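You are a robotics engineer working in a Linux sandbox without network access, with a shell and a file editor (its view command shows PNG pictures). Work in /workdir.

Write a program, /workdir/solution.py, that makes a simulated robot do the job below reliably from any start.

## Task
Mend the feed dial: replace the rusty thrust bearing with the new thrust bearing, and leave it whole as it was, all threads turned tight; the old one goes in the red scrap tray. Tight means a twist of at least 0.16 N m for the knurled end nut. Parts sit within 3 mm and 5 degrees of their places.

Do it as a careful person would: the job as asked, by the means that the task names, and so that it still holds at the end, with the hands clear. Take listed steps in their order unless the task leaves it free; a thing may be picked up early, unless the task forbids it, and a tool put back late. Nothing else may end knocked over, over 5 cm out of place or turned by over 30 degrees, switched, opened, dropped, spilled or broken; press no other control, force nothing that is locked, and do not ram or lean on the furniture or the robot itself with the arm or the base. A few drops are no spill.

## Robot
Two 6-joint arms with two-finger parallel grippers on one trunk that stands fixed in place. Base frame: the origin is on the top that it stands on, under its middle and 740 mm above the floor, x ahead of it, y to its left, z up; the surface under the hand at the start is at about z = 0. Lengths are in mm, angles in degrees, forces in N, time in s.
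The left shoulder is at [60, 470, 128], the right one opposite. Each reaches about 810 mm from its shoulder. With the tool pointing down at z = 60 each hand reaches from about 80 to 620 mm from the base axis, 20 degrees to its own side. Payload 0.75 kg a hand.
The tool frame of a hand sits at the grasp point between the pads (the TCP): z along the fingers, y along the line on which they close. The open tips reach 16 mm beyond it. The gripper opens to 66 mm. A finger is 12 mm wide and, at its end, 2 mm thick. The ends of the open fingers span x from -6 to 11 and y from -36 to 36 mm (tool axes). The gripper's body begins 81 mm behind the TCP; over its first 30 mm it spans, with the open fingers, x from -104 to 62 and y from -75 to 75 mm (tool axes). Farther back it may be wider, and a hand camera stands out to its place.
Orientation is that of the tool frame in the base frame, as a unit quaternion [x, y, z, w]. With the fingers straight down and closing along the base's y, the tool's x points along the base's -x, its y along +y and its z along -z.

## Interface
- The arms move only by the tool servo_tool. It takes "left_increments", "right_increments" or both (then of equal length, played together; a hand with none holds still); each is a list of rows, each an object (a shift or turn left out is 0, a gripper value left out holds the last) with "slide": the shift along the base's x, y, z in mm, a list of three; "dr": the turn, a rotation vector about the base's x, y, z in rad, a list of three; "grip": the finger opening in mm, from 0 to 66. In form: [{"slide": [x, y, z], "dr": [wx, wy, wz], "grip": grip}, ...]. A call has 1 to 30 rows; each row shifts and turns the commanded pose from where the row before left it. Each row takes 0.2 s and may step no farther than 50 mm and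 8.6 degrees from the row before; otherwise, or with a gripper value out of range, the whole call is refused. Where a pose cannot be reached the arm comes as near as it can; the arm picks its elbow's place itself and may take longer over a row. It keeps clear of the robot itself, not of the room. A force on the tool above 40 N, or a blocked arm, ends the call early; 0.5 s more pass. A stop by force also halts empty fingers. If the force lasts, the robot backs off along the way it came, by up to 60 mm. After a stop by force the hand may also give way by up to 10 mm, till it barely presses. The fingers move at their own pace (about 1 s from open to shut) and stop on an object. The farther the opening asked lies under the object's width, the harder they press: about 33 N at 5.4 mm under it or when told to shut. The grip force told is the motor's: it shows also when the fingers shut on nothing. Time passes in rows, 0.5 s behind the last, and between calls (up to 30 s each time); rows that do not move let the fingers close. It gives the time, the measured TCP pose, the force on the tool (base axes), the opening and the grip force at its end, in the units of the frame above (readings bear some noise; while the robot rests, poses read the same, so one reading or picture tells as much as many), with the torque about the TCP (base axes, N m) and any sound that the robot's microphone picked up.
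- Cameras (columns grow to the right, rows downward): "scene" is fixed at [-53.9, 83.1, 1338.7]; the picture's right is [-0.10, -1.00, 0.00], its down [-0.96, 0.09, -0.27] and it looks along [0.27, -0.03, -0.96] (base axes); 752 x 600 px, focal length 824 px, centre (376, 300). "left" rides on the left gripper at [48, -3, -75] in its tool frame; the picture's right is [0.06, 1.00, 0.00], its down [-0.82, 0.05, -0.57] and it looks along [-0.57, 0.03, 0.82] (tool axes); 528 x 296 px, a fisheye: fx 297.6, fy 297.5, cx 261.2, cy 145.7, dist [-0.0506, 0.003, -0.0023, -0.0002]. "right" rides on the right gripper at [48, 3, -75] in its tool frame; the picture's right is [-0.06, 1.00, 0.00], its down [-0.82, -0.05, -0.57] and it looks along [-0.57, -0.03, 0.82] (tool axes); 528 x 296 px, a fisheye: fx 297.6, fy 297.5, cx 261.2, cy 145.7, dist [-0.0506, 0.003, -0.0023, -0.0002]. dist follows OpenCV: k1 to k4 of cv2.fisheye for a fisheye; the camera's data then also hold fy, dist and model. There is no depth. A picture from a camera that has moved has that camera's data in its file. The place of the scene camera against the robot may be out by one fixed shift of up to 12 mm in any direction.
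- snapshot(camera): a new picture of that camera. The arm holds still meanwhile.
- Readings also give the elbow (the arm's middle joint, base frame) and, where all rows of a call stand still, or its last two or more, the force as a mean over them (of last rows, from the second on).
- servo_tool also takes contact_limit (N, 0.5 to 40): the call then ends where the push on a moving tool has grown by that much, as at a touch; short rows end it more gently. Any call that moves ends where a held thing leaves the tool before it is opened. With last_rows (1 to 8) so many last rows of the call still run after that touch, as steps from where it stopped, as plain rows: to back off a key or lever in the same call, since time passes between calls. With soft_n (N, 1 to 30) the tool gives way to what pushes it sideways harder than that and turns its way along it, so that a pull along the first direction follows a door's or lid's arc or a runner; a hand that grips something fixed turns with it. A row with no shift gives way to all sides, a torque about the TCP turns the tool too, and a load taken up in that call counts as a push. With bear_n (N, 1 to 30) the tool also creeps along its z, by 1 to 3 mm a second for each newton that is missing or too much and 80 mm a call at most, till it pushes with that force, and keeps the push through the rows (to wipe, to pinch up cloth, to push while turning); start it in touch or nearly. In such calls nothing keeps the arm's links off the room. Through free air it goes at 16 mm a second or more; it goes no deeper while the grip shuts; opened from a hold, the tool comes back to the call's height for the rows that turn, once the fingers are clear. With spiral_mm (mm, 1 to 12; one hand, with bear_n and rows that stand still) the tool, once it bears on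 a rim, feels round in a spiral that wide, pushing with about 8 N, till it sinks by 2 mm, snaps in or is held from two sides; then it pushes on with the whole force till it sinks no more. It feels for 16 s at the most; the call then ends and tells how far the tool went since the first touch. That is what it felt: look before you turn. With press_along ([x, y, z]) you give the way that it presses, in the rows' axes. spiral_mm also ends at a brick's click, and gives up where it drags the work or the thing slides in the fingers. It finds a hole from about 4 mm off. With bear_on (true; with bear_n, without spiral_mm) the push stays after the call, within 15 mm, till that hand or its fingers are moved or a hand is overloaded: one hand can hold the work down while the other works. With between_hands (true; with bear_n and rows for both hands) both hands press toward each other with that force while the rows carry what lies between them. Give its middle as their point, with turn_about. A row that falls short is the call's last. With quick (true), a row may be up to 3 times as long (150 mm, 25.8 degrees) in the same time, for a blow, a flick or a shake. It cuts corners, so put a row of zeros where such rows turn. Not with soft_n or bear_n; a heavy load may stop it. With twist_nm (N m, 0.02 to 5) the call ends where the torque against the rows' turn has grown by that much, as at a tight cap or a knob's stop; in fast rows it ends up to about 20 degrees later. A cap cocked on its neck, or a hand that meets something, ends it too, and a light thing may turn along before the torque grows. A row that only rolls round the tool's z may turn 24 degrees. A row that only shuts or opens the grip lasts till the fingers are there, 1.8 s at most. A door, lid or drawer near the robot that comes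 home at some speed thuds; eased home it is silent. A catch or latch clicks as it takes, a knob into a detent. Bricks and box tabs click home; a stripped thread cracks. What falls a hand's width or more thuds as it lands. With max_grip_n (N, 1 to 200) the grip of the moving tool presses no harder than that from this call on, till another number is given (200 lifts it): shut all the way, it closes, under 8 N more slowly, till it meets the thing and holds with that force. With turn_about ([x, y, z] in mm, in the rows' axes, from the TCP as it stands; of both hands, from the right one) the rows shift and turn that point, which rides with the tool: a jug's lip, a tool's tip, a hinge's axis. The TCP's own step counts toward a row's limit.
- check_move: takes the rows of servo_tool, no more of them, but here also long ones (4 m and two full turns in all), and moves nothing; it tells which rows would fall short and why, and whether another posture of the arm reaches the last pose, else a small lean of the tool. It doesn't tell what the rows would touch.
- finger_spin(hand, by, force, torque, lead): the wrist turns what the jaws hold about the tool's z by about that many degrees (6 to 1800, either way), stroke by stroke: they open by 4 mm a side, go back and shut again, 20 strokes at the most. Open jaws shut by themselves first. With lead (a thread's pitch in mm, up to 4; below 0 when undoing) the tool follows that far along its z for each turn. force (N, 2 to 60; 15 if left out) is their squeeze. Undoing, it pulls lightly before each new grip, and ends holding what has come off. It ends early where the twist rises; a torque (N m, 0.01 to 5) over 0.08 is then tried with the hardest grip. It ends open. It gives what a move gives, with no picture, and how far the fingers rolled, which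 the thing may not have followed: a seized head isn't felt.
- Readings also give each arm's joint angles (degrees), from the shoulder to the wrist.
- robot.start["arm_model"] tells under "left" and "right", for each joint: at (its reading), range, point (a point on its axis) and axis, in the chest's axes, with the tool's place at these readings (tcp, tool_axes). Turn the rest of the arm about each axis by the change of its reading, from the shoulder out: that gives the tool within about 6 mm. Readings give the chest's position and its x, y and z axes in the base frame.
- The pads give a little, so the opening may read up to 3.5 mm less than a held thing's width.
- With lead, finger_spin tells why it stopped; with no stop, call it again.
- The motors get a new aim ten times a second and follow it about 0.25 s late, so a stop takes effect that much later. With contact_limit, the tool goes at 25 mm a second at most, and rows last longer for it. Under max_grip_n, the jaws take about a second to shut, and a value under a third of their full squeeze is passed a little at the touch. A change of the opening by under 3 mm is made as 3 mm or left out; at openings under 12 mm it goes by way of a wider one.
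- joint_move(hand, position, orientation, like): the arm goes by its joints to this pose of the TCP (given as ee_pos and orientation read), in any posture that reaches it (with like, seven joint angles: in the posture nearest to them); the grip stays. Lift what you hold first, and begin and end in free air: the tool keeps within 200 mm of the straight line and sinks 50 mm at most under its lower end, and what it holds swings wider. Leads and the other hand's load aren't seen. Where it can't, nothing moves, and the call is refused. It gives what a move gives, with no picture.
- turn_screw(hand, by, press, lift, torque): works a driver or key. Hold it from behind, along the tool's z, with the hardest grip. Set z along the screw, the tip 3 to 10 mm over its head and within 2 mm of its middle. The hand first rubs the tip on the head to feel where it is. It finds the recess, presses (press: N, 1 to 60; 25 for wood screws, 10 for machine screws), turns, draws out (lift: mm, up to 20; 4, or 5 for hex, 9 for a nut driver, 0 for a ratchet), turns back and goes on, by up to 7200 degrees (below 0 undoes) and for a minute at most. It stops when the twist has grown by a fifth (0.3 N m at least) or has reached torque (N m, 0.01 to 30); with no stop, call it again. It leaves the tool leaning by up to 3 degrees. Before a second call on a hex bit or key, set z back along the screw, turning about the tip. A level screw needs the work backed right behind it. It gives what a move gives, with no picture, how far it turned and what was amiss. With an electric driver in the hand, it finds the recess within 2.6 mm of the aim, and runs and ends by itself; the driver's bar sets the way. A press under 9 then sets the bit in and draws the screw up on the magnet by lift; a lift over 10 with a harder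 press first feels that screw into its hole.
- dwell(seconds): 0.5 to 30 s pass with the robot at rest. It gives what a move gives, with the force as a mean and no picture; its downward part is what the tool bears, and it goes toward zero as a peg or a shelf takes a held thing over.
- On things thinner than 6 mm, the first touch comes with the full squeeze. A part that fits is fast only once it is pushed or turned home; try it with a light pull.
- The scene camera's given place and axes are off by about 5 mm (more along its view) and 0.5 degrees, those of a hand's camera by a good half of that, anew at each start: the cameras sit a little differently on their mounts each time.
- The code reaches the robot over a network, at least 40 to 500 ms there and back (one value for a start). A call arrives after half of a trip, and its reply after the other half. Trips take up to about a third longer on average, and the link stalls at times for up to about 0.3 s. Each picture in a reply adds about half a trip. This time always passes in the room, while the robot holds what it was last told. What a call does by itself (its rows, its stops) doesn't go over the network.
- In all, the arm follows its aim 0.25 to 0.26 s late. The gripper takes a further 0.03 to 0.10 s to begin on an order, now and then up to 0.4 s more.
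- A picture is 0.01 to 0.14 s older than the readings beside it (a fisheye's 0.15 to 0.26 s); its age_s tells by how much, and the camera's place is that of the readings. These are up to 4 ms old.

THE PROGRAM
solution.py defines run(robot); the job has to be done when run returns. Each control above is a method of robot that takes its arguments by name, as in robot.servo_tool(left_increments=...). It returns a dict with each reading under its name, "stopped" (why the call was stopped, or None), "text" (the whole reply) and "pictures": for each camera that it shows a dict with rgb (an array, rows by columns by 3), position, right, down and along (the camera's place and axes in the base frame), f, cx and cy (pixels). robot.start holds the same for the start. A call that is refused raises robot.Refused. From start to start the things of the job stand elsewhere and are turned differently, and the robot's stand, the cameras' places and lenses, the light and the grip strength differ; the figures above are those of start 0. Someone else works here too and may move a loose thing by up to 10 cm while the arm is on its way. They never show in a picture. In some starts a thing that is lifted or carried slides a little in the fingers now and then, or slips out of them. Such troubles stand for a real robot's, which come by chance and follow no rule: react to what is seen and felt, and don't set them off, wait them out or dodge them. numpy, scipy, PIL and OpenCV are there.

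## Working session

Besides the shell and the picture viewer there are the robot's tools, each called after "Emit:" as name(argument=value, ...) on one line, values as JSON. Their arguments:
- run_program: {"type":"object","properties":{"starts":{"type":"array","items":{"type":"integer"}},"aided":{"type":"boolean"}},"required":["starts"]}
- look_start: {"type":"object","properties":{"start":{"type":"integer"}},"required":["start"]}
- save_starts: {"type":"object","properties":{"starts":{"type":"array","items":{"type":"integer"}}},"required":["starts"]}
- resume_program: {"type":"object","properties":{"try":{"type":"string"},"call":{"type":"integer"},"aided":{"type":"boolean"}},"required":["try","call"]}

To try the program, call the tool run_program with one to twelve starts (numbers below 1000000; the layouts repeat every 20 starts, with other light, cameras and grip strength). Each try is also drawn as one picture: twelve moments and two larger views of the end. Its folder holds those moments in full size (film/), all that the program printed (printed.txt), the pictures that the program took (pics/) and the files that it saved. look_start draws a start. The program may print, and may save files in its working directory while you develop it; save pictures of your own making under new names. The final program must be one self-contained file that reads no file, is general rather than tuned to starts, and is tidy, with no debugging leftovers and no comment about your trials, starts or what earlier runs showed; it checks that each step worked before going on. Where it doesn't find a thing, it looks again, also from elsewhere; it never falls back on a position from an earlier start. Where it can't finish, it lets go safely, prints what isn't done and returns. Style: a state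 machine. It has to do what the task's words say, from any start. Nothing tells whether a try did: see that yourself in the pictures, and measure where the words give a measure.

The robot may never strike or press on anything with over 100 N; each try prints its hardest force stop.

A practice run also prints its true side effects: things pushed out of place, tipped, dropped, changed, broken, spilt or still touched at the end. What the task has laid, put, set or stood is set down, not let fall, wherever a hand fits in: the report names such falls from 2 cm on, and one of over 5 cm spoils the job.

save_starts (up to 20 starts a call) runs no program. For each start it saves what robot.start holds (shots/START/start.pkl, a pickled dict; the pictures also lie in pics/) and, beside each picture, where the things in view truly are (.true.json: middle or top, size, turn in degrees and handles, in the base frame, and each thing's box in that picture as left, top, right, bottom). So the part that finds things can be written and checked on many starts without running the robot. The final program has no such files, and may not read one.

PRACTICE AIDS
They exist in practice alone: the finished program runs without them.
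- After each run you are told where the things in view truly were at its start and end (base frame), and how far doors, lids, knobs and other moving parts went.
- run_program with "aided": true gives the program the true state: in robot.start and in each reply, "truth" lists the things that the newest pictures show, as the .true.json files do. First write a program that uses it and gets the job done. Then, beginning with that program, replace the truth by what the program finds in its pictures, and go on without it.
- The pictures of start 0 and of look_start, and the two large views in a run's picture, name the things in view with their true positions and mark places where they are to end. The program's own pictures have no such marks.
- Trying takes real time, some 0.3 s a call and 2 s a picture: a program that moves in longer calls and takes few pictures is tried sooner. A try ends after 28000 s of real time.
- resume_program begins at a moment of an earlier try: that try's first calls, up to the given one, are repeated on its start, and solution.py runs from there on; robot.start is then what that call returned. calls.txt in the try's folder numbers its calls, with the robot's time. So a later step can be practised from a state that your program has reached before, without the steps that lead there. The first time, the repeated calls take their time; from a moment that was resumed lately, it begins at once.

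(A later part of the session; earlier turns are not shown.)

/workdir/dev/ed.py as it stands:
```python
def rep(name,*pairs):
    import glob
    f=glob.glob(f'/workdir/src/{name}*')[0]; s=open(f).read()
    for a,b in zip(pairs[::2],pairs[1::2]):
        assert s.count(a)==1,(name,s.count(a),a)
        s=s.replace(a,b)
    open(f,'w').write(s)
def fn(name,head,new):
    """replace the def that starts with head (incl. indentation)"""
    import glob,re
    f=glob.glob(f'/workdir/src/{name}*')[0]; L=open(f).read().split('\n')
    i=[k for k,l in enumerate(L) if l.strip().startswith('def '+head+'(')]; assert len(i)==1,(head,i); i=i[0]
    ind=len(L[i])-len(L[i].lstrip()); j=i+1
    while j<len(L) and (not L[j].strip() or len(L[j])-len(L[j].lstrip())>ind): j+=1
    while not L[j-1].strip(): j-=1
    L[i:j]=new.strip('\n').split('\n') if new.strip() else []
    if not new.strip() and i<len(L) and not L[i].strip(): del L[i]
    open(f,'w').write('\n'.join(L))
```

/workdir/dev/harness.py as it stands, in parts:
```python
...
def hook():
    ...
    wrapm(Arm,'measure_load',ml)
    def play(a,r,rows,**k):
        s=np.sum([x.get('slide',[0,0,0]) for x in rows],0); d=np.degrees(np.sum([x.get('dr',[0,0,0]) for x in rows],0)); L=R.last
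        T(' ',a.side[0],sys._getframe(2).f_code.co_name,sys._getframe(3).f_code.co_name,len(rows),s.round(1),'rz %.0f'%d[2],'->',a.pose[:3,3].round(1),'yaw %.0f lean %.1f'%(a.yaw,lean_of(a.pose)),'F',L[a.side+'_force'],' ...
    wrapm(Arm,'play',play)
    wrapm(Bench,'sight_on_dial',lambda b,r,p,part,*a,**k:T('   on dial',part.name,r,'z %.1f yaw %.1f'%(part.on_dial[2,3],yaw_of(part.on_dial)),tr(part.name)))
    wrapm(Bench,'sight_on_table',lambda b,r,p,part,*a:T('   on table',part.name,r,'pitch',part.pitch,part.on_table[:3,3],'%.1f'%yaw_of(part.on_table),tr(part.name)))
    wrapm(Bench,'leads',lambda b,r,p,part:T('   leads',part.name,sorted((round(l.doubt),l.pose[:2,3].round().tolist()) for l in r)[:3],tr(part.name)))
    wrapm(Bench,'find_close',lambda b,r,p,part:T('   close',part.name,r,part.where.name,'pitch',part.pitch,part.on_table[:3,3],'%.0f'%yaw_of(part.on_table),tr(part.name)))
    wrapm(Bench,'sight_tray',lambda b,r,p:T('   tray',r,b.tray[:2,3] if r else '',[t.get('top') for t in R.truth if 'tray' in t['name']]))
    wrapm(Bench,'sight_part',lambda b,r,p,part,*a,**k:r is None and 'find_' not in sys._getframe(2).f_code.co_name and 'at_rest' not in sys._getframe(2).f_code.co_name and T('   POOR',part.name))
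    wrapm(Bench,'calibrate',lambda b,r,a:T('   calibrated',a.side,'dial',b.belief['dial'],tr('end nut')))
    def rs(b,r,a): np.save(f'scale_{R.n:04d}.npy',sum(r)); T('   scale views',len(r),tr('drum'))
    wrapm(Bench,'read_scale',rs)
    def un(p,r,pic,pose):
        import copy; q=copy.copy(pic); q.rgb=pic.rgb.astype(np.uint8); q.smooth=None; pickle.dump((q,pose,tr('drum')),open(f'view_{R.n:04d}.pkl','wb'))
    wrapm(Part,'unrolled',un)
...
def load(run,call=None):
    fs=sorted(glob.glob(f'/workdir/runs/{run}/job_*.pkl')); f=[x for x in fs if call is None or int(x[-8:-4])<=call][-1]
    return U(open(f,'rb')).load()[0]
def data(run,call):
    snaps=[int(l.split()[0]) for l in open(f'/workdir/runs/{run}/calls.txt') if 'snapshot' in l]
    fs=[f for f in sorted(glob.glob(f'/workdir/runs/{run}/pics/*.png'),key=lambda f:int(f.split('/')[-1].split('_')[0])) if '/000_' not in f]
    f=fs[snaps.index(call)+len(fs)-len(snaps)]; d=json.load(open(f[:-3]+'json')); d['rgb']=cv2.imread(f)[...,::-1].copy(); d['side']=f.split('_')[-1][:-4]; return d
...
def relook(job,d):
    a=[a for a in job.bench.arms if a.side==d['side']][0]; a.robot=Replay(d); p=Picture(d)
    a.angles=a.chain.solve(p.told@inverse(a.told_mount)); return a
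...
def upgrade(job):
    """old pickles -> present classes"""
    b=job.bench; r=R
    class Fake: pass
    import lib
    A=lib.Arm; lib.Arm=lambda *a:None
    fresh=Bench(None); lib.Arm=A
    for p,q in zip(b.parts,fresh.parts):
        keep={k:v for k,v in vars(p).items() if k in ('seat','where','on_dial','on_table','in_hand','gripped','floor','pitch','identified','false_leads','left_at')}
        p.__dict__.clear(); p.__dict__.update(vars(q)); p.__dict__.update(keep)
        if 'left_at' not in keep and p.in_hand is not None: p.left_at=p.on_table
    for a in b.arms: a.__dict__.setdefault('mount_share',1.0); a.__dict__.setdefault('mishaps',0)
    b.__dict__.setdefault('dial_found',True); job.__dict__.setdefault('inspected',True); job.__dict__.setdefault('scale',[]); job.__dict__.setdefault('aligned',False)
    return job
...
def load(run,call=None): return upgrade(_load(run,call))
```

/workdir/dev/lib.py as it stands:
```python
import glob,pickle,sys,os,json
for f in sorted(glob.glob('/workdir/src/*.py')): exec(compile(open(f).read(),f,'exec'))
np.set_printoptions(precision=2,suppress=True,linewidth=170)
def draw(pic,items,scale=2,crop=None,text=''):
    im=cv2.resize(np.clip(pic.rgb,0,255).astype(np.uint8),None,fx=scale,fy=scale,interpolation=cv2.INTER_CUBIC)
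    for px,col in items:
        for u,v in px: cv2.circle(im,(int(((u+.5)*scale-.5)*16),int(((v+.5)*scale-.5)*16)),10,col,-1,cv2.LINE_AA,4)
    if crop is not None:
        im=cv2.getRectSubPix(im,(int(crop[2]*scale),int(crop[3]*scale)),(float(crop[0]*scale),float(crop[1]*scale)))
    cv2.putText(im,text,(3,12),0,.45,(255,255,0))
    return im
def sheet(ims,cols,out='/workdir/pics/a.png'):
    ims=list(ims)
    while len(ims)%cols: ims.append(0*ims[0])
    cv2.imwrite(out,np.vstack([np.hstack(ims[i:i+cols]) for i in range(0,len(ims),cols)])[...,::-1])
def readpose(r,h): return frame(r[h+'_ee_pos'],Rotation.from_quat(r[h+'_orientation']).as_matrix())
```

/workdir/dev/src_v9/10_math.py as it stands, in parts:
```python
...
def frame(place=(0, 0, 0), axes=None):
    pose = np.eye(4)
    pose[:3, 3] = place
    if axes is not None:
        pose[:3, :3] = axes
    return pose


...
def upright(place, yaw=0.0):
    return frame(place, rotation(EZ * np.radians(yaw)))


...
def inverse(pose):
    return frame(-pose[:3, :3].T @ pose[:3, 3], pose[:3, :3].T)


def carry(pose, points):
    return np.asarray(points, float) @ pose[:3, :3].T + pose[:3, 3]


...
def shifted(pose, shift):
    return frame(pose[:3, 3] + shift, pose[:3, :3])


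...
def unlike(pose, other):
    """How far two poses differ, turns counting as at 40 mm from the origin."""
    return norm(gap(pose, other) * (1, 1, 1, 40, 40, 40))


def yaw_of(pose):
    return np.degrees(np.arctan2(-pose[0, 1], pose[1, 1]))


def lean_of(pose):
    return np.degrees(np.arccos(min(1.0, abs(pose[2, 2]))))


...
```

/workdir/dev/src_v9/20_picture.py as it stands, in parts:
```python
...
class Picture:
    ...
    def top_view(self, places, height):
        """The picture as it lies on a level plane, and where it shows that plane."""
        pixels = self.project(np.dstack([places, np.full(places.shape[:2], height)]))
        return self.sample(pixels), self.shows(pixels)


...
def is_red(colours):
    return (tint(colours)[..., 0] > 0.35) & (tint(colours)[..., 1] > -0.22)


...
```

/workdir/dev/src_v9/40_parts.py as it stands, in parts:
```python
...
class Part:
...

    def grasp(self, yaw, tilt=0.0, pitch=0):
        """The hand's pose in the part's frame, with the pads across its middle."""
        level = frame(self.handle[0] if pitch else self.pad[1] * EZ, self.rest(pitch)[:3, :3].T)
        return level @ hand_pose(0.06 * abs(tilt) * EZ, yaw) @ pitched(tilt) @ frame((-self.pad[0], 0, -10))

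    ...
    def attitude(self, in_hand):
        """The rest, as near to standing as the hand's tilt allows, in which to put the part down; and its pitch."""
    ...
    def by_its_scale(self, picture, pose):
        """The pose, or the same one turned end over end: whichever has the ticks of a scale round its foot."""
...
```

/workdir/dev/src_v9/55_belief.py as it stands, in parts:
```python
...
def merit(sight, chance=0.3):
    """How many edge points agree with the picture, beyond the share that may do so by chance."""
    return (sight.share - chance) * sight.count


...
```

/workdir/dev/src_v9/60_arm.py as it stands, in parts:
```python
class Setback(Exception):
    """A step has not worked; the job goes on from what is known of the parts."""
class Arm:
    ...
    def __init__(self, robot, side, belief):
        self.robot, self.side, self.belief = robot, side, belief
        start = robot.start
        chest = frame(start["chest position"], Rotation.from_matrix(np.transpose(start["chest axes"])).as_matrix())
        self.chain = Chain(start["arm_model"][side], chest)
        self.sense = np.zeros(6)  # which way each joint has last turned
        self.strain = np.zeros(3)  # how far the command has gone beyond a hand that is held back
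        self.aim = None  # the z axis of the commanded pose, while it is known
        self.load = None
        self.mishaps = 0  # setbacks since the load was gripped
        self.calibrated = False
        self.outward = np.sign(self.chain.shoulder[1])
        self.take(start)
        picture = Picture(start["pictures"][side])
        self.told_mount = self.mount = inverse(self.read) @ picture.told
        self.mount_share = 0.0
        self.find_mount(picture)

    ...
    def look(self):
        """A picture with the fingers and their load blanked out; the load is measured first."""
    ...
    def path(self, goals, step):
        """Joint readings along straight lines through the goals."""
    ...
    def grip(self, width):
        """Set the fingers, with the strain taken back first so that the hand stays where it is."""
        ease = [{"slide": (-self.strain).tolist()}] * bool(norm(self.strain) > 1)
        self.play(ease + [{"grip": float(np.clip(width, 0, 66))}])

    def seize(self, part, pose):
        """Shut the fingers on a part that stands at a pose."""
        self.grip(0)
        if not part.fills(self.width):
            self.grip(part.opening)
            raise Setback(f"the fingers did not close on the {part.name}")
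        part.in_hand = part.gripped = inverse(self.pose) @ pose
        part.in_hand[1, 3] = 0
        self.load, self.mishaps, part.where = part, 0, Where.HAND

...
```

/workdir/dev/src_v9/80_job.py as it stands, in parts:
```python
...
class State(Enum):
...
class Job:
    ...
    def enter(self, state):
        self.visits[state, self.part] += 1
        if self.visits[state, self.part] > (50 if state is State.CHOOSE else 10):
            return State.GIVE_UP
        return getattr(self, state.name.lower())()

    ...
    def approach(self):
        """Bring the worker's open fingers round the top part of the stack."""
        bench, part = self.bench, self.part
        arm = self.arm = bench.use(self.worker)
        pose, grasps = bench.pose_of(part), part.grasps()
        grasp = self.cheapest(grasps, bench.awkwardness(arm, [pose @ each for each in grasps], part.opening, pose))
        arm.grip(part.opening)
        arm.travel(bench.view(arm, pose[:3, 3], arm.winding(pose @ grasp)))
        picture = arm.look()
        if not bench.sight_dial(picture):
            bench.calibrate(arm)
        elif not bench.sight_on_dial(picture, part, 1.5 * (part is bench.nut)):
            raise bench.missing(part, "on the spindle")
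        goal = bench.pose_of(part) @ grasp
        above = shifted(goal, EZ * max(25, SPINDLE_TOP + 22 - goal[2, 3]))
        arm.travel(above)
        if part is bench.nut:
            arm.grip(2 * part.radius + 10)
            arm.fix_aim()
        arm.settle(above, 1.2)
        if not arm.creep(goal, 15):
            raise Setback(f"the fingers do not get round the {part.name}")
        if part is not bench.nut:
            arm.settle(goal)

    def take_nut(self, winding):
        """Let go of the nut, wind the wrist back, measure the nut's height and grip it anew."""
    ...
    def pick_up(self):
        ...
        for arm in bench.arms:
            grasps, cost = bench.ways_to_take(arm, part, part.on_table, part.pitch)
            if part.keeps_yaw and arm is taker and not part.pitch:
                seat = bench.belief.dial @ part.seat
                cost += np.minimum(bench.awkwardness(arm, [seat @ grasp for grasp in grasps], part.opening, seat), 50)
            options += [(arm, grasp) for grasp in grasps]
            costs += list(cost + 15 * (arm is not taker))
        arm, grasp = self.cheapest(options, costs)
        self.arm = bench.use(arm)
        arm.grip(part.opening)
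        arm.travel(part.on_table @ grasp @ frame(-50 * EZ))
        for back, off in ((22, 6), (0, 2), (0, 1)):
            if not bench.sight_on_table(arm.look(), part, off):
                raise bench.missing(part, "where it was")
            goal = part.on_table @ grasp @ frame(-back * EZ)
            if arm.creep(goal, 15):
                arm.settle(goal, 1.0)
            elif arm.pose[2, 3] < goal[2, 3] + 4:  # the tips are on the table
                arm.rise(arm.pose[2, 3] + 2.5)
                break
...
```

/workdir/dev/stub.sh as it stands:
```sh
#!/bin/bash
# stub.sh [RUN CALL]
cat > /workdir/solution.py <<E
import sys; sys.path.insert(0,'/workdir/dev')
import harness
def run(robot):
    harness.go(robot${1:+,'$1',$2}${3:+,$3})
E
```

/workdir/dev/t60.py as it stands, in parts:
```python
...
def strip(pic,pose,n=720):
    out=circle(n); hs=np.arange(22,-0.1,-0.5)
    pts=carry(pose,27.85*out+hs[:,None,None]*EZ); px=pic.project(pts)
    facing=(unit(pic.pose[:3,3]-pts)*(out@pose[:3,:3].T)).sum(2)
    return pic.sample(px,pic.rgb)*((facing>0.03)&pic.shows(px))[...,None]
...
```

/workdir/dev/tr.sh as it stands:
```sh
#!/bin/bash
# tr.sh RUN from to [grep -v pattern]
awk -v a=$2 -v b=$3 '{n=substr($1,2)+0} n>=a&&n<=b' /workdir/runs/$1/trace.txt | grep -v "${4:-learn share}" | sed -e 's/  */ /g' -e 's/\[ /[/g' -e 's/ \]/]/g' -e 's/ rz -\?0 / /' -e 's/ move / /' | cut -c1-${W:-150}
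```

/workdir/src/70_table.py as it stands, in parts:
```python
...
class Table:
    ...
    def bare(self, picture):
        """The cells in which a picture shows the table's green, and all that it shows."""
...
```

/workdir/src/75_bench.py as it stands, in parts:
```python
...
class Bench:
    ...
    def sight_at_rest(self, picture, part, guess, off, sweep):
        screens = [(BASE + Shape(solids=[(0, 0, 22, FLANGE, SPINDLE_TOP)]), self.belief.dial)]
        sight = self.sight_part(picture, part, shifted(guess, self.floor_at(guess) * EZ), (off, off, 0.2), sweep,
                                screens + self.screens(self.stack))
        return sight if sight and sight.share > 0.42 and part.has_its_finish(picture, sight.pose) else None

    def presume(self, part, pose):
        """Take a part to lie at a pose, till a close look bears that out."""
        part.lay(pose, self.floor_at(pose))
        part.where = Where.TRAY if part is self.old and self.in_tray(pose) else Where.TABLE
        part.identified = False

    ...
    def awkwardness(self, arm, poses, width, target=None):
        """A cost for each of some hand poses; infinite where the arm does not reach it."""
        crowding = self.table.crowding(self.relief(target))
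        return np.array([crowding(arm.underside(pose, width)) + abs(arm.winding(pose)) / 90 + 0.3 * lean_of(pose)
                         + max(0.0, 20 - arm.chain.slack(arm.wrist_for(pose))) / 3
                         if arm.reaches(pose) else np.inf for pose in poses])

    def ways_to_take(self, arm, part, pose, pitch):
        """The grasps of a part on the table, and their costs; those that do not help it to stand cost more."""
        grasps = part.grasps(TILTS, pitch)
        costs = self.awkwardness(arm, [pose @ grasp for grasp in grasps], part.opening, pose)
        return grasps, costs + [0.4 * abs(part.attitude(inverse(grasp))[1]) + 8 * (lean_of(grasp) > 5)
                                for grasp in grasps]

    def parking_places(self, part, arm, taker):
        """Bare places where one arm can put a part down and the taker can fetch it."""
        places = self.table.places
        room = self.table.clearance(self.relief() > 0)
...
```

View /workdir/pics/c.png

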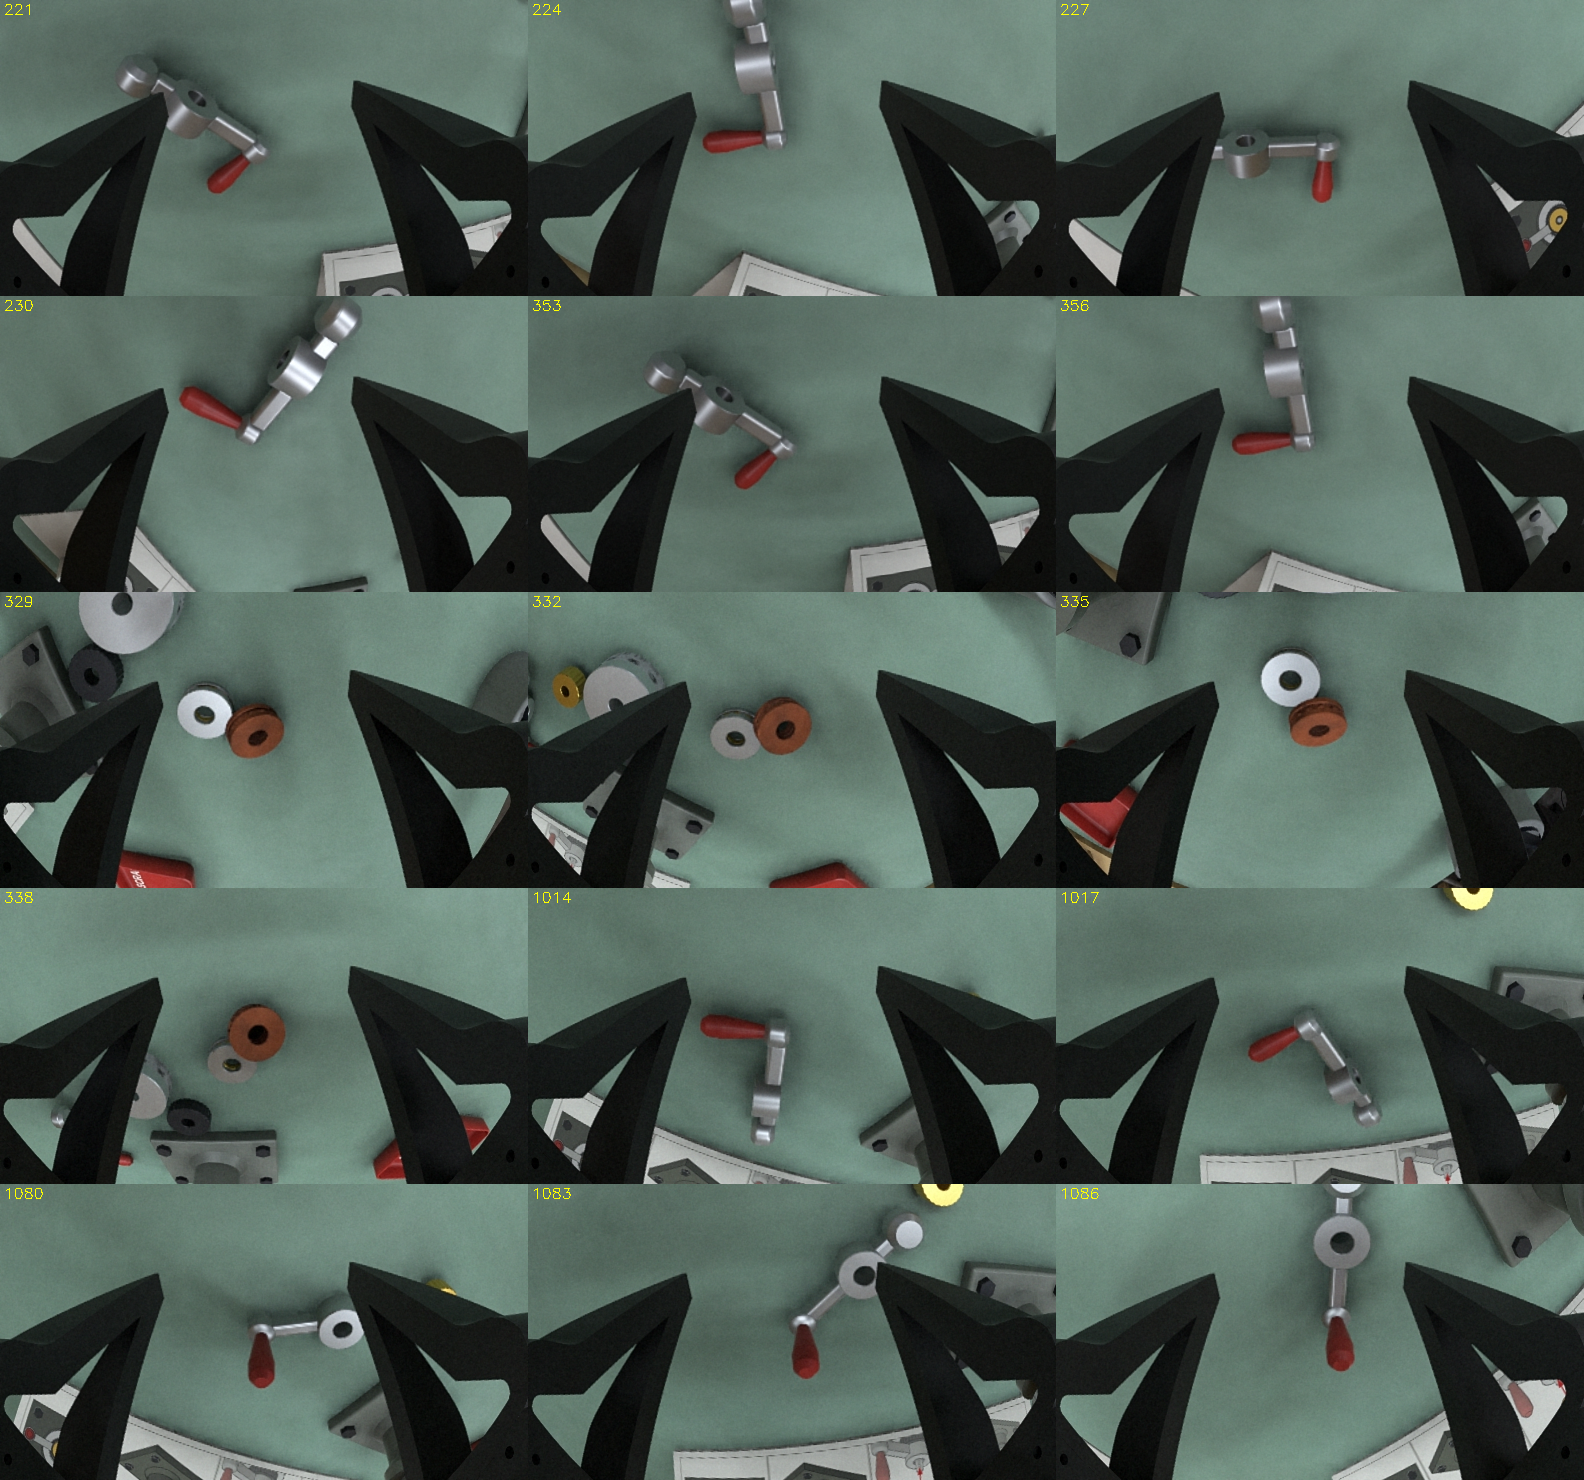

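```bash
cd /workdir && python - <<'E'
import sys; sys.path.insert(0,'dev')
from ed import *
rep('60','''        part.in_hand[1, 3] = 0
''','''        part.in_hand[1, 3] -= carry(part.in_hand, part.grip_point(part.pitch))[1]
''')
rep('40','''    def grasp(self, yaw, tilt=0.0, pitch=0):
''','''    def grip_point(self, pitch):
        return self.handle[0] if pitch else self.pad[1] * EZ

    def grasp(self, yaw, tilt=0.0, pitch=0):
''','''frame(self.handle[0] if pitch else self.pad[1] * EZ, self.rest''','''frame(self.grip_point(pitch), self.rest''')
fn('70','specks','''
    def spots(self, cells, least_area, largest):
        """The middles of the patches among some cells that are neither too small nor too long."""
        _, _, sizes, middles = cv2.connectedComponentsWithStats(cells.astype(np.uint8))
        fitting = (sizes[:, 4] * self.CELL ** 2 > least_area) & (sizes[:, 2:4].max(1) * self.CELL < largest)
        return self.places[0, 0] + self.CELL * middles[fitting]

    def specks(self, picture, known, largest):
        """Poses of the small things that a picture shows with bare table, tray or known cells all round."""
        red, eye = is_red(picture.top_view(self.places, 0.0)[0]), picture.pose[:3, 3]
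        tray = cv2.dilate(cv2.erode(red.astype(np.uint8), np.ones((5, 5))), np.ones((7, 7))) > 0
        places = self.spots(~(known | self.bare(picture)[0] | red | tray), 200, largest)
        return [upright((*(place + (eye[:2] - place) * 10 / eye[2]), 0)) for place in places]
''')
fn('75','find_close','''
    def round_its_handle(self, picture, part, rest):
        """Poses of a part, turned every way, with its red handle where a picture shows one near by."""
        handle = carry(rest, part.handle[0])
        colours, shown = picture.top_view(self.table.places, handle[2])
        return [upright((*place, 0), yaw) @ shifted(rest, -handle * (1, 1, 0))
                for place in self.table.spots(is_red(colours) & shown, 100, 70)
                if norm(place - part.on_table[:2, 3]) < 2 * part.span for yaw in range(0, 360, 10)]

    def find_close(self, picture, part):
        """Make out from close by which way up a part lies."""
        place, sights = upright((*part.on_table[:2, 3], 0), yaw_of(part.on_table)), []
        for rest in map(part.rest, part.possible_pitches):
            guesses = [] if part.round else self.round_its_handle(picture, part, rest)
            sights += [self.sight_at_rest(picture, part, guess, 5, 0) for guess in guesses]
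            sights.append(self.sight_at_rest(picture, part, place @ rest, 10, 180))
        if any(sights):
            pose = max(filter(None, sights), key=lambda sight: merit(sight, 0.5)).pose
            self.presume(part, part.by_its_scale(picture, pose) if part is self.drum else pose)
        return any(sights)
''')
rep('80','(50 if state is State.CHOOSE else 10)','(80 if state is State.CHOOSE else 15)')
E
cat src/55_belief.py
cat > dev/t66.py <<'E'
"""offline: find_close on the crank"""
import sys,re,ast; sys.path.insert(0,'/workdir/dev')
from harness import *
from multiprocessing import Pool
cv2.setNumThreads(1)
def one(c):
    run,call=c; job=load(run,call-1); b=job.bench; d=data(run,call); a=relook(job,d); a.width=66; a.load=None; pic=a.look(); t=time.process_time()
    r=b.find_close(pic,b.crank); p=b.crank
    tru=[l for l in open(f'/workdir/runs/{run}/trace.txt') if l.startswith(f'#{call} ') and 'close' in l][0]
    return f"{c} {r} pitch {p.pitch} {p.on_table[:3,3]} {yaw_of(p.on_table):.0f} mid {carry(p.on_table,(0,-6,27))} {time.process_time()-t:.0f}s | was {tru[18:].strip()}"
if __name__=='__main__':
    C=[('044_start302',c) for c in (221,224,227,230,295,421,482)]+[('045_start311',c) for c in (1014,1017,1080,1083,1086,1048,1114)]
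    for l in Pool(2).imap(one,C): print(l)
E
time python dev/t66.py
```

```text
Sight = namedtuple("Sight", "pose share count picture slopes doubt weight information")


def merit(sight, chance=0.3):
    """How many edge points agree with the picture, beyond the share that may do so by chance."""
    return (sight.share - chance) * sight.count


def surprise(sight):
    """The squared number of deviations by which the thing is seen off the guess."""
    return sight.weight @ sight.doubt @ sight.weight


def convincing(sight):
    """Whether enough of the outline is seen; the longer it is, the less of it agrees by chance."""
    return sight.count > 20 and sight.share > min(0.5, 0.28 + 1.7 / np.sqrt(sight.count))


class Belief:
    """One Kalman filter for where the hands, the scene camera and the dial truly are.

    An arm's state: six joint offsets, the give of each joint under weight, a shift of
    its foot, and a small twist of the fingers against the wrist.
    """

    SPANS = {"left": slice(0, 21), "right": slice(21, 42), "scene": slice(42, 48), "dial": slice(48, 51)}

    def __init__(self):
        arm = np.r_[np.radians([1, 1.2, 1.5, 3, 3, 3, 0, 0.15, 0.2, 0.5, 0.5, 0]), 5, 5, 4,
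                    0.5, 0.4, 0.5, np.radians([0.25, 0.25, 0.25])]
        drift = np.r_[np.radians([0.02, 0.02, 0.02, 0.05, 0.05, 0.05]), np.zeros(6), 0.2, 0.2, 0.2, np.zeros(6)]
        self.state = np.zeros(51)
        self.doubt = np.diag(np.r_[arm, arm, 8, 8, 10, np.radians([0.5, 0.5, 0.5]), 20, 20, np.radians(10)] ** 2)
        self.first_doubt = self.doubt.copy()
        self.drift = np.diag(np.r_[drift, drift, np.zeros(9)] ** 2)

    def __getitem__(self, name):
        return self.state[self.SPANS[name]]

    def placed(self, name, slopes):
        """Slopes against one span of the state, as slopes against all of it."""
        full = np.zeros((6, len(self.state)))
        full[:, self.SPANS[name]] = slopes
        return full

    @property
    def dial(self):
        x, y, yaw = self["dial"]
        return upright((x, y, 0), np.degrees(yaw))

    def sight(self, picture, shape, guess, own, screens=(), on_dial=False):
        """Fit a shape near a guess; `own` is the doubt of the thing's pose itself."""
        carried = lever(guess[:3, 3] - picture.pose[:3, 3])
        slopes = -carried @ picture.slopes + on_dial * self.placed("dial", np.eye(6)[:, [0, 1, 5]])
        depth = np.r_[guess[:3, 3] - picture.pose[:3, 3], 0, 0, 0] * 0.3 / shape.extent  # from blurred edges
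        noise = carried @ spread(0.3, 0.12) @ carried.T + np.outer(depth, depth)
        doubt = slopes @ self.doubt @ slopes.T + own + noise
        fit = seek_shape(picture, shape, guess, doubt, screens)
        weight = np.linalg.solve(doubt, gap(fit.pose, guess))
        return Sight(nudged(guess, own @ weight), fit.share, fit.count, picture, slopes, doubt, weight, fit.information)

    def learn(self, sight):
        """Take in what a sight tells, and correct its picture's pose."""
        cross = self.doubt @ sight.slopes.T
        change = cross @ sight.weight
        noise = np.linalg.inv(0.5 * sight.information + 1e-6 * np.eye(6))
        self.state = self.state + change
        self.doubt = self.doubt - cross @ np.linalg.solve(sight.doubt + noise, cross.T) + self.drift
        sight.picture.pose = nudged(sight.picture.pose, sight.picture.slopes @ change)

    def loosen(self, side):
        """Be less sure of an arm."""
        span = self.SPANS[side]
        self.doubt = self.doubt.copy()
        self.doubt[span, span] += 0.08 * self.first_doubt[span, span]

    def scene_picture(self, data):
        picture = Picture(data)
        picture.pose, picture.slopes = nudged(picture.told, self["scene"]), self.placed("scene", np.eye(6))
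        return picture
('044_start302', 221) True pitch -90 [ 360.89 -448.58   14.8 ] 134 mid [ 383.87 -463.97   14.28] 59s | was k False TABLE pitch 0 [ 391.78 -414.68    0.  ] -0 ([386.0, -468.0, 14.0], 43.0, 90)
('044_start302', 224) True pitch -90 [ 358.11 -448.46   14.8 ] 135 mid [ 381.45 -463.29   14.28] 51s | was k False TABLE pitch 0 [ 391.78 -414.68    0.  ] -0 ([386.0, -468.0, 14.0], 43.0, 90)
('044_start302', 227) True pitch -90 [ 360.   -448.33   14.8 ] 134 mid [ 383.05 -463.61   14.28] 57s | was k False TABLE pitch 0 [ 391.78 -414.68    0.  ] -0 ([386.0, -468.0, 14.0], 43.0, 90)
('044_start302', 230) True pitch -90 [ 359.04 -446.     14.8 ] 135 mid [ 382.25 -461.03   14.28] 50s | was k False TABLE pitch 0 [ 391.78 -414.68    0.  ] -0 ([386.0, -468.0, 14.0], 43.0, 90)
('044_start302', 295) False pitch 0 [411.61  64.38   4.  ] -0 mid [411.61  58.38  31.  ] 31s | was k False TABLE pitch 0 [411.61  64.38   4.  ] -0 ([386.0, -468.0, 14.0], 43.0, 90)
('044_start302', 421) False pitch 0 [ 377.1  -146.56   12.  ] -155 mid [ 374.59 -141.11   39.  ] 29s | was k False TABLE pitch 90 [ 347.42 -145.74   26.8 ] 179 ([386.0, -468.0, 14.0], 43.0, 90)
('044_start302', 482) True pitch 90 [ 345.97 -146.37   26.8 ] 180 mid [ 319.01 -140.2    26.28] 30s | was k True TABLE pitch 90 [ 345.98 -146.34   26.8 ] 180 ([386.0, -468.0, 14.0], 43.0, 90)
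('045_start311', 1014) True pitch 90 [ 395.75 -231.22   14.8 ] -62 mid [ 403.34 -257.81   14.28] 59s | was nk False TABLE pitch 90 [ 352.82 -256.14   14.8 ] -60 ([410.0, -261.0, 14.0], -151.0, 90)
('045_start311', 1017) True pitch 90 [ 395.71 -231.34   14.8 ] -62 mid [ 403.07 -258.     14.28] 54s | was nk False TABLE pitch 90 [ 352.82 -256.14   14.8 ] -60 ([410.0, -261.0, 14.0], -151.0, 90)
('045_start311', 1080) True pitch 0 [ 323.54 -213.22    0.  ] 46 mid [ 327.86 -217.39   27.  ] 53s | was nk False TABLE pitch 0 [ 350.67 -255.89    0.  ] 45 ([333.0, -220.0, 27.0], -45.0, 0)
('045_start311', 1083) True pitch 0 [ 323.46 -213.      0.  ] 45 mid [ 327.72 -217.22   27.  ] 54s | was nk False TABLE pitch 0 [ 350.67 -255.89    0.  ] 45 ([333.0, -220.0, 27.0], -45.0, 0)
('045_start311', 1086) True pitch 0 [ 323.19 -212.54    0.  ] 45 mid [ 327.45 -216.76   27.  ] 54s | was nk False TABLE pitch 0 [ 350.67 -255.89    0.  ] 45 ([333.0, -220.0, 27.0], -45.0, 0)
('045_start311', 1048) True pitch 90 [ 397.41 -231.34   14.8 ] -62 mid [ 404.83 -257.99   14.28] 60s | was nk True TABLE pitch 90 [ 397.51 -231.62   14.8 ] -62 ([410.0, -261.0, 14.0], -151.0, 90)
('045_start311', 1114) True pitch 0 [ 322.86 -213.1     0.  ] 45 mid [ 327.12 -217.33   27.  ] 54s | was nk True TABLE pitch 0 [ 323.03 -212.98    0.  ] 45 ([333.0, -220.0, 27.0], -45.0, 0)
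real	6m7.596s
user	11m30.227s
sys	0m5.421s
```

```bash
cd /workdir && python - <<'E'
import sys; sys.path.insert(0,'dev')
from ed import *
fn('75','find_close','''
    def find_close(self, picture, part):
        """Make out from close by which way up a part lies."""
        place = upright((*part.on_table[:2, 3], 0), yaw_of(part.on_table))
        rests = [part.rest(pitch) for pitch in part.possible_pitches]
        sights = [self.sight_at_rest(picture, part, guess, 5, 0)
                  for rest in rests if not part.round for guess in self.round_its_handle(picture, part, rest)]
        if not any(sights):
            sights = [self.sight_at_rest(picture, part, place @ rest, 10, 180) for rest in rests]
        if any(sights):
            pose = max(filter(None, sights), key=lambda sight: merit(sight, 0.5)).pose
            self.presume(part, part.by_its_scale(picture, pose) if part is self.drum else pose)
        return any(sights)
''')
E
cat solution.py
```

```text
import sys; sys.path.insert(0,'/workdir/dev')
import harness
CASES={274.8:('042_start302',165),324.9:('042_start307',180),615.3:('042_start304',315),629.0:('042_start311',313)}
def run(robot):
    k=min(CASES,key=lambda c:abs(c-robot.start['clock']))
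    harness.go(robot,*CASES[k])
```

Emit:
resume_program(try="042_start302", call=165, aided=true)

```text
start 302: the program ran to its end; ended at 1444 s after 610 calls; force stops 0; side effects: none; picture: runs/046_start302/film.png
truly, at the start (base frame, mm): new thrust bearing middle [170.0, -88.0, 6.0], turned -46.0 degrees; graduated drum middle [370.0, -130.0, 93.0], turned -90.0 degrees; black lock ring middle [370.0, -130.0, 110.0], turned -90.0 degrees; ball crank middle [370.0, -136.0, 143.0], turned -90.0 degrees; knurled end nut middle [370.0, -130.0, 144.0], turned -90.0 degrees; rusty thrust bearing middle [370.0, -130.0, 76.0], turned -90.0 degrees; red scrap tray top [388.0, 58.0, 4.0], turned 96.0 degrees; yellow center drill middle [311.0, 459.0, 30.0], turned -90.0 degrees; green countersink middle [309.0, 403.0, 30.0], turned -90.0 degrees; red bar stop middle [309.0, 347.0, 30.0], turned -90.0 degrees; bronze reducing sleeve middle [438.0, 459.0, 30.0], turned -90.0 degrees; bronze reducing sleeve middle [438.0, 403.0, 30.0], turned -90.0 degrees; tooling board middle [355.0, 375.0, 15.0], turned -90.0 degrees; blue twist drill middle [300.0, 291.0, 30.0], turned -90.0 degrees; bronze reducing sleeve middle [438.0, 347.0, 30.0], turned -90.0 degrees; bronze reducing sleeve middle [438.0, 291.0, 30.0], turned -90.0 degrees
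truly, at the end (base frame, mm): graduated drum middle [370.0, -130.0, 93.0], turned -90.0 degrees; black lock ring middle [370.0, -130.0, 110.0], turned -90.0 degrees; ball crank middle [370.0, -136.0, 143.0], turned -90.0 degrees; knurled end nut middle [370.0, -130.0, 144.0], turned 0.0 degrees; rusty thrust bearing middle [386.0, 56.0, 10.0], turned -60.0 degrees; red scrap tray top [388.0, 58.0, 4.0], turned 96.0 degrees; green countersink middle [309.0, 403.0, 30.0], turned -90.0 degrees; yellow center drill middle [311.0, 459.0, 30.0], turned -90.0 degrees; red bar stop middle [309.0, 347.0, 30.0], turned -90.0 degrees; blue twist drill middle [300.0, 291.0, 30.0], turned -90.0 degrees; tooling board middle [355.0, 375.0, 15.0], turned -90.0 degrees; bronze reducing sleeve middle [438.0, 459.0, 30.0], turned -90.0 degrees; bronze reducing sleeve middle [438.0, 403.0, 30.0], turned -90.0 degrees; bronze reducing sleeve middle [438.0, 347.0, 30.0], turned -90.0 degrees; bronze reducing sleeve middle [438.0, 291.0, 30.0], turned -90.0 degrees
The feed dial has its new bearing, the nut is tight, and the old bearing is in the tray.
calls 775 clock 1443.6 cpu 306
```

Emit:
resume_program(try="042_start307", call=180, aided=true)

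```text
start 307: the program ran to its end; ended at 1782 s after 776 calls; force stops 0; side effects: none; picture: runs/047_start307/film.png
truly, at the start (base frame, mm): new thrust bearing middle [175.0, -136.0, 6.0], turned 64.0 degrees; graduated drum middle [320.0, -80.0, 93.0], turned -90.0 degrees; black lock ring middle [320.0, -80.0, 110.0], turned -90.0 degrees; ball crank middle [320.0, -86.0, 143.0], turned -90.0 degrees; knurled end nut middle [320.0, -80.0, 144.0], turned -90.0 degrees; rusty thrust bearing middle [320.0, -80.0, 76.0], turned -90.0 degrees; red scrap tray top [297.0, 157.0, 4.0], turned 99.0 degrees; green countersink middle [259.0, 453.0, 30.0], turned -90.0 degrees; yellow center drill middle [260.0, 509.0, 30.0], turned -90.0 degrees; bronze reducing sleeve middle [388.0, 453.0, 30.0], turned -90.0 degrees; red bar stop middle [259.0, 397.0, 30.0], turned -90.0 degrees; bronze reducing sleeve middle [388.0, 509.0, 30.0], turned -90.0 degrees; bronze reducing sleeve middle [388.0, 397.0, 30.0], turned -90.0 degrees; tooling board middle [305.0, 425.0, 15.0], turned -90.0 degrees; blue twist drill middle [250.0, 341.0, 30.0], turned -90.0 degrees; bronze reducing sleeve middle [388.0, 341.0, 30.0], turned -90.0 degrees
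truly, at the end (base frame, mm): graduated drum middle [320.0, -80.0, 93.0], turned -88.0 degrees; black lock ring middle [320.0, -80.0, 110.0], turned -89.0 degrees; ball crank middle [191.0, -390.0, 14.0], turned 59.0 degrees; knurled end nut middle [57.0, -82.0, 9.0], turned 31.0 degrees; rusty thrust bearing middle [293.0, 158.0, 10.0], turned 15.0 degrees; red scrap tray top [297.0, 157.0, 4.0], turned 99.0 degrees; green countersink middle [259.0, 453.0, 30.0], turned -90.0 degrees; red bar stop middle [259.0, 397.0, 30.0], turned -90.0 degrees; yellow center drill middle [260.0, 509.0, 30.0], turned -90.0 degrees; blue twist drill middle [250.0, 341.0, 30.0], turned -90.0 degrees; tooling board middle [305.0, 425.0, 15.0], turned -90.0 degrees; bronze reducing sleeve middle [388.0, 453.0, 30.0], turned -90.0 degrees; bronze reducing sleeve middle [388.0, 509.0, 30.0], turned -90.0 degrees; red scrap tray middle [297.0, 157.0, 13.0], turned -81.0 degrees
IDENTIFY: the crank is not seen from close by
PICK_UP: the drum is not seen where it was
PICK_UP: the fingers do not get round the crank
PICK_UP: the fingers do not get round the crank
PICK_UP: the fingers do not get round the crank
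PICK_UP: the fingers do not get round the crank
PICK_UP: the fingers do not get round the crank
PICK_UP: the fingers do not get round the crank
PICK_UP: the fingers do not get round the crank
PICK_UP: the fingers do not get round the crank
PICK_UP: the fingers do not get round the crank
PICK_UP: the fingers do not get round the crank
PICK_UP: the fingers do not get round the crank
PICK_UP: the fingers do not get round the crank
PICK_UP: the fingers do not get round the crank
PICK_UP: the fingers do not get round the crank
Not done: the crank is not on the spindle; the end nut is not on the spindle; the nut is not known to be tight
calls 956 clock 1782.1 cpu 384
```

```bash
cd /workdir && grep -E "==== |close |!!!!" runs/047_start307/trace.txt | grep -E "crank" | cut -c1-160 | head -16; n=$(grep -m1 "==== PICK_UP crank" runs/047_start307/trace.txt | sed 's/#\([0-9]*\).*/\1/'); W=260 dev/tr.sh 047_start307 $n $((n+22)); cat src/50_chain.py
```

```text
#180 ==== SEARCH crank t 324.9
#233 ==== IDENTIFY crank t 479.3
#236    close crank False TABLE pitch 0 [287.63  -7.6    0.  ] -0 ([191.0, -390.0, 14.0], 59.0, 90)
#239    close crank False TABLE pitch 0 [287.63  -7.6    0.  ] -0 ([191.0, -390.0, 14.0], 59.0, 90)
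#242    close crank False TABLE pitch 0 [287.63  -7.6    0.  ] -0 ([191.0, -390.0, 14.0], 59.0, 90)
#245    close crank False TABLE pitch 0 [287.63  -7.6    0.  ] -0 ([191.0, -390.0, 14.0], 59.0, 90)
#245 !!!! Setback('the crank is not seen from close by')
#245 ==== RECOVER crank t 589.6
#255 ==== SEARCH crank t 631.6
#300 ==== IDENTIFY crank t 770.8
#303    close crank True TABLE pitch 90 [ 211.88 -413.6    14.8 ] 150 ([191.0, -390.0, 14.0], 59.0, 90)
#306    close crank True TABLE pitch 90 [ 211.45 -413.26   14.8 ] 150 ([191.0, -390.0, 14.0], 59.0, 90)
#645 ==== PICK_UP crank t 1338.3
#653 !!!! Setback('the fingers do not get round the crank')
#653 ==== RECOVER crank t 1352.9
#666 ==== PICK_UP crank t 1371.7
#645 on dial lock ring True z 104.0 yaw 0.4 ([320.0, -80.0, 110.0], -89.0, 0)
#645 ==== PICK_UP crank t 1338.3
#646 r grip pick_up 1 [0 0 0] -> [321.1 -79.6 173.4] yaw 60 lean 0.1 F [2.1, 3.8, -1.9] tw 0.01 w 30.3 
#647 r travel 19 [-157.2 -257.6 21.5] rz 86 -> [167.7 -329.9 217.] yaw 151 lean 31.9 F [0.2, 6.4, 1.4] tw -0.08 w 30.3 
#648 r travel 8 [1.6 -5.4 -159.1] rz -2 -> [168.5 -334.3 61.3] yaw 150 lean 34.5 F [0.5, 0.8, 4.6] tw 0.11 w 30.3 
#649 on table crank True pitch 90 [210.17 -410.91 14.8] 149.7 ([191.0, -390.0, 14.0], 59.0, 90)
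#650 r creep 5 [13.3 -2.6 -14.9] rz -1 -> [181.1 -336.4 44.3] yaw 150 lean 34.2 F [-1.2, 1.4, 5.9] tw 0.17 w 30.3 
#651 r creep 2 [0.8 -0.4 -6.6] -> [181.2 -336.7 38.] yaw 150 lean 34.1 F [-0.9, 1.5, 5.1] tw 0.17 w 30.3 
#652 on table crank True pitch 90 [210.26 -410.62 14.8] 149.3 ([191.0, -390.0, 14.0], 59.0, 90)
#653 note None ["right hand out of reach, approached as far as the arm can: row 2 (row 2: the arm would meet the robot's body; short by 4.0 mm and 0.0 degrees)"]
#653 r creep 5 [11.8 -6.4 -14.8] rz -1 -> [182.8 -337.4 35.9] yaw 150 lean 34.0 F [-2.0, 1.6, 5.6] tw 0.18 w 30.3 
#653 !!!! Setback('the fingers do not get round the crank')
#653 ==== RECOVER crank t 1352.9
#654 r grip recover 2 [-10.1 5.1 13.6] -> [175. -338.3 46.2] yaw 150 lean 34.6 F [1.7, 0.5, -9.0] tw -0.19 w 40.1 
#655 r creep 3 [-0.2 4.1 16.6] -> [174.9 -334. 62.] yaw 149 lean 34.1 F [0.8, 0.3, -7.3] tw -0.16 w 40.1 
#656 r creep 4 [-0.3 -3.5 11.8] -> [174.6 -336.8 72.7] yaw 150 lean 34.3 F [0.7, 0.9, -8.0] tw -0.16 w 40.1 
#657 r creep 4 [0. -0.7 11.9] -> [175.2 -338.4 84.6] yaw 150 lean 34.3 F [-0.3, 1.3, -7.0] tw -0.15 w 40.1 
#658 r creep 3 [-0.2 0.3 11.9] -> [174.3 -337.6 95.8] yaw 149 lean 34.6 F [0.9, 1.0, -7.2] tw -0.14 w 40.1 
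#659 r creep 4 [0.2 -0. 11.9] -> [174.4 -338.8 109.3] yaw 149 lean 34.7 F [0.2, 1.0, -8.1] tw -0.11 w 40.1 
#660 r creep 4 [0.1 0.4 11.9] -> [174. -338.9 121.] yaw 150 lean 34.4 F [-0.2, 0.7, -6.6] tw -0.14 w 40.1 
#661 r creep 4 [0.5 0.5 11.9] -> [175.2 -337.5 133.7] yaw 150 lean 34.5 F [0.5, 1.7, -6.6] tw -0.15 w 40.1 
#662 r creep 4 [-0.1 -0.1 11.9] -> [175.5 -337.5 144.6] yaw 149 lean 34.6 F [1.0, 1.5, -7.1] tw -0.11 w 40.1 
#663 r creep 4 [-0.3 -0.2 11.9] -> [175.6 -336.9 156.7] yaw 149 lean 34.6 F [0.8, 1.7, -6.6] tw -0.14 w 40.1 
#664 r creep 4 [-0.4 -0.8 11.9] -> [175.2 -337.7 169.6] yaw 149 lean 34.4 F [1.0, 1.4, -6.1] tw -0.16 w 40.1 
#665 r creep 4 [-0. 0. 11.9] -> [175.4 -336.9 181.4] yaw 149 lean 34.4 F [0.8, 1.0, -5.2] tw -0.10 w 40.1 
#666 r creep 2 [0.1 -0.6 6.9] -> [173.8 -338.6 188.6] yaw 150 lean 34.8 F [1.0, 0.0, -5.8] tw -0.04 w 40.1 
#666 ==== PICK_UP crank t 1371.7
#667 r grip pick_up 1 [0 0 0] -> [174. -338.5 189.6] yaw 150 lean 34.9 F [0.0, -1.4, -4.6] tw -0.03 w 30.3 
# ---------------------------------------------------------------------------
# The arms: kinematics, and where a hand truly is
# ---------------------------------------------------------------------------
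DOWN = np.diag([-1.0, 1.0, -1.0])
JOINTS = [0, 1, 3, 4, 5, 6]


def hand_pose(place, yaw, lean=(0, 0, 0)):
    """Fingers down, the camera looking toward `yaw`, then leant by a rotation vector."""
    return frame(place, rotation(lean) @ rotation(EZ * np.radians(yaw)) @ DOWN)


def yaw_and_lean(pose):
    axis = np.cross(-EZ, pose[:3, 2])
    lean = unit(axis) * np.arctan2(norm(axis), -pose[2, 2])
    return yaw_of(rotation(-lean) @ pose[:3, :3] @ DOWN), lean


class Chain:
    """The six joints of one arm."""

    def __init__(self, model, chest):
        self.rest = np.radians(model["at"])[JOINTS]
        self.limits = np.radians(model["range"])[JOINTS]
        self.points = carry(chest, model["point"])[JOINTS]
        self.axes = unit(np.array(model["axis"])[JOINTS] @ chest[:3, :3].T)
        self.tool = chest @ frame(model["tcp"], Rotation.from_matrix(np.transpose(model["tool_axes"])).as_matrix())
        self.shoulder = self.points[1]
        self.length = norm(self.points[2] - self.points[1]) + norm(self.points[4] - self.points[2])
        self.hand_length = norm(self.tool[:3, 3] - self.points[4])

    def forward(self, angles):
        """The tool's pose, and each joint's point and axis."""
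        link, points, axes = np.eye(4), [], []
        for point, axis, turn in zip(self.points, self.axes, angles - self.rest):
            points.append(carry(link, point))
            axes.append(link[:3, :3] @ axis)
            link = link @ frame(point, rotation(axis * turn)) @ frame(-point)
        return link @ self.tool, np.array(points), np.array(axes)

    def jacobian(self, angles):
        tool, points, axes = self.forward(angles)
        return np.vstack([np.cross(axes, tool[:3, 3] - points).T, axes.T])

    def weight_torques(self, angles):
        """The torque (N m) that the arm's own weight puts on each joint, roughly."""
        tool, points, axes = self.forward(angles)
        masses = [(1, (points[1] + points[2]) / 2), (2, (points[2] + points[4]) / 2),
                  (5, points[4] + 60 * tool[:3, 2] - 15 * tool[:3, 0])]
        return 0.01 * sum((np.cross(axes, place - points) @ -EZ) * (np.arange(6) <= last) for last, place in masses)

    def heading(self, place):
        return np.degrees(np.arctan2(place[1] - self.shoulder[1], place[0] - self.shoulder[0]))

    def unwound(self, yaw, place):
        """The same yaw as the wrist meets it, within half a turn of the arm's heading."""
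        return self.heading(place) + wrap(yaw - self.heading(place))

    def slack(self, pose):
        """How many mm the arm is short of being stretched."""
        return self.length - norm(pose[:3, 3] - self.hand_length * pose[:3, 2] - self.shoulder)

    def solve(self, pose, angles=None):
        """Joint angles for a pose, elbow up; as near as possible where it is out of reach."""
        if angles is None:
            heading = np.radians(self.heading(pose[:3, 3]))
            roll = np.radians(wrap(yaw_and_lean(pose)[0] - np.degrees(heading)))
            sense = np.sign(self.axes[0, 2])
            angles = np.array([sense * heading, 0.4, 1.2, 0.0, 1.6, -sense * roll])
        scale = np.array([1, 1, 1, 300, 300, 300])
        for _ in range(25):
            miss = scale * gap(pose, self.forward(angles)[0])
            if norm(miss) < 0.01:
                break
            slopes = scale[:, None] * self.jacobian(angles)
            step = np.linalg.solve(slopes.T @ slopes + 30 * np.eye(6), slopes.T @ miss)
            angles = angles + step / max(1.0, 2.5 * abs(step).max())
            angles[2] = max(angles[2], 0.03)
        return angles

    def reaches(self, pose, spare=8.0):
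        if self.slack(pose) < spare:
            return False
        angles = self.solve(pose)
        margins = np.minimum(angles - self.limits[:, 0], self.limits[:, 1] - angles)
        return bool(np.all(margins > np.radians([5, 0.25 * spare, 0, 5, 0.25 * spare, 8])))
```

```bash
cd /workdir && python - <<'E'
import sys; sys.path.insert(0,'dev')
from ed import *
rep('60','''        self.calibrated = False
''','''        self.failed_grasps = []
        self.calibrated = False
''')
fn('75','ways_to_take','''
    def ways_to_take(self, arm, part, pose, pitch):
        """The grasps of a part on the table, and their costs: more if they have failed or do not help it to stand."""
        grasps = part.grasps(TILTS, pitch)
        costs = self.awkwardness(arm, [pose @ grasp for grasp in grasps], part.opening, pose)
        for failed in arm.failed_grasps:
            costs += [1.6 * max(0.0, 25 - unlike(pose @ grasp, failed)) for grasp in grasps]
        return grasps, costs + [0.4 * abs(part.attitude(inverse(grasp))[1]) + 8 * (lean_of(grasp) > 5)
                                for grasp in grasps]
''')
rep('80','''            else:
                raise Setback(f"the fingers do not get round the {part.name}")
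        arm.seize(part, part.on_table)
''','''            else:
                raise Setback(f"the fingers do not get round the {part.name}")
        arm.seize(part, part.on_table)
        arm.failed_grasps.pop()
''','''        self.arm = bench.use(arm)
        arm.grip(part.opening)
''','''        self.arm = bench.use(arm)
        arm.failed_grasps.append(part.on_table @ grasp)  # till it has worked
        arm.grip(part.opening)
''')
E
sed -i "s/a.__dict__.setdefault('mishaps',0)/a.__dict__.setdefault('mishaps',0); a.__dict__.setdefault('failed_grasps',[])/" dev/harness.py
dev/stub.sh 047_start307 645; cat solution.py
```

```text
import sys; sys.path.insert(0,'/workdir/dev')
import harness
def run(robot):
    harness.go(robot,'047_start307',645)
```

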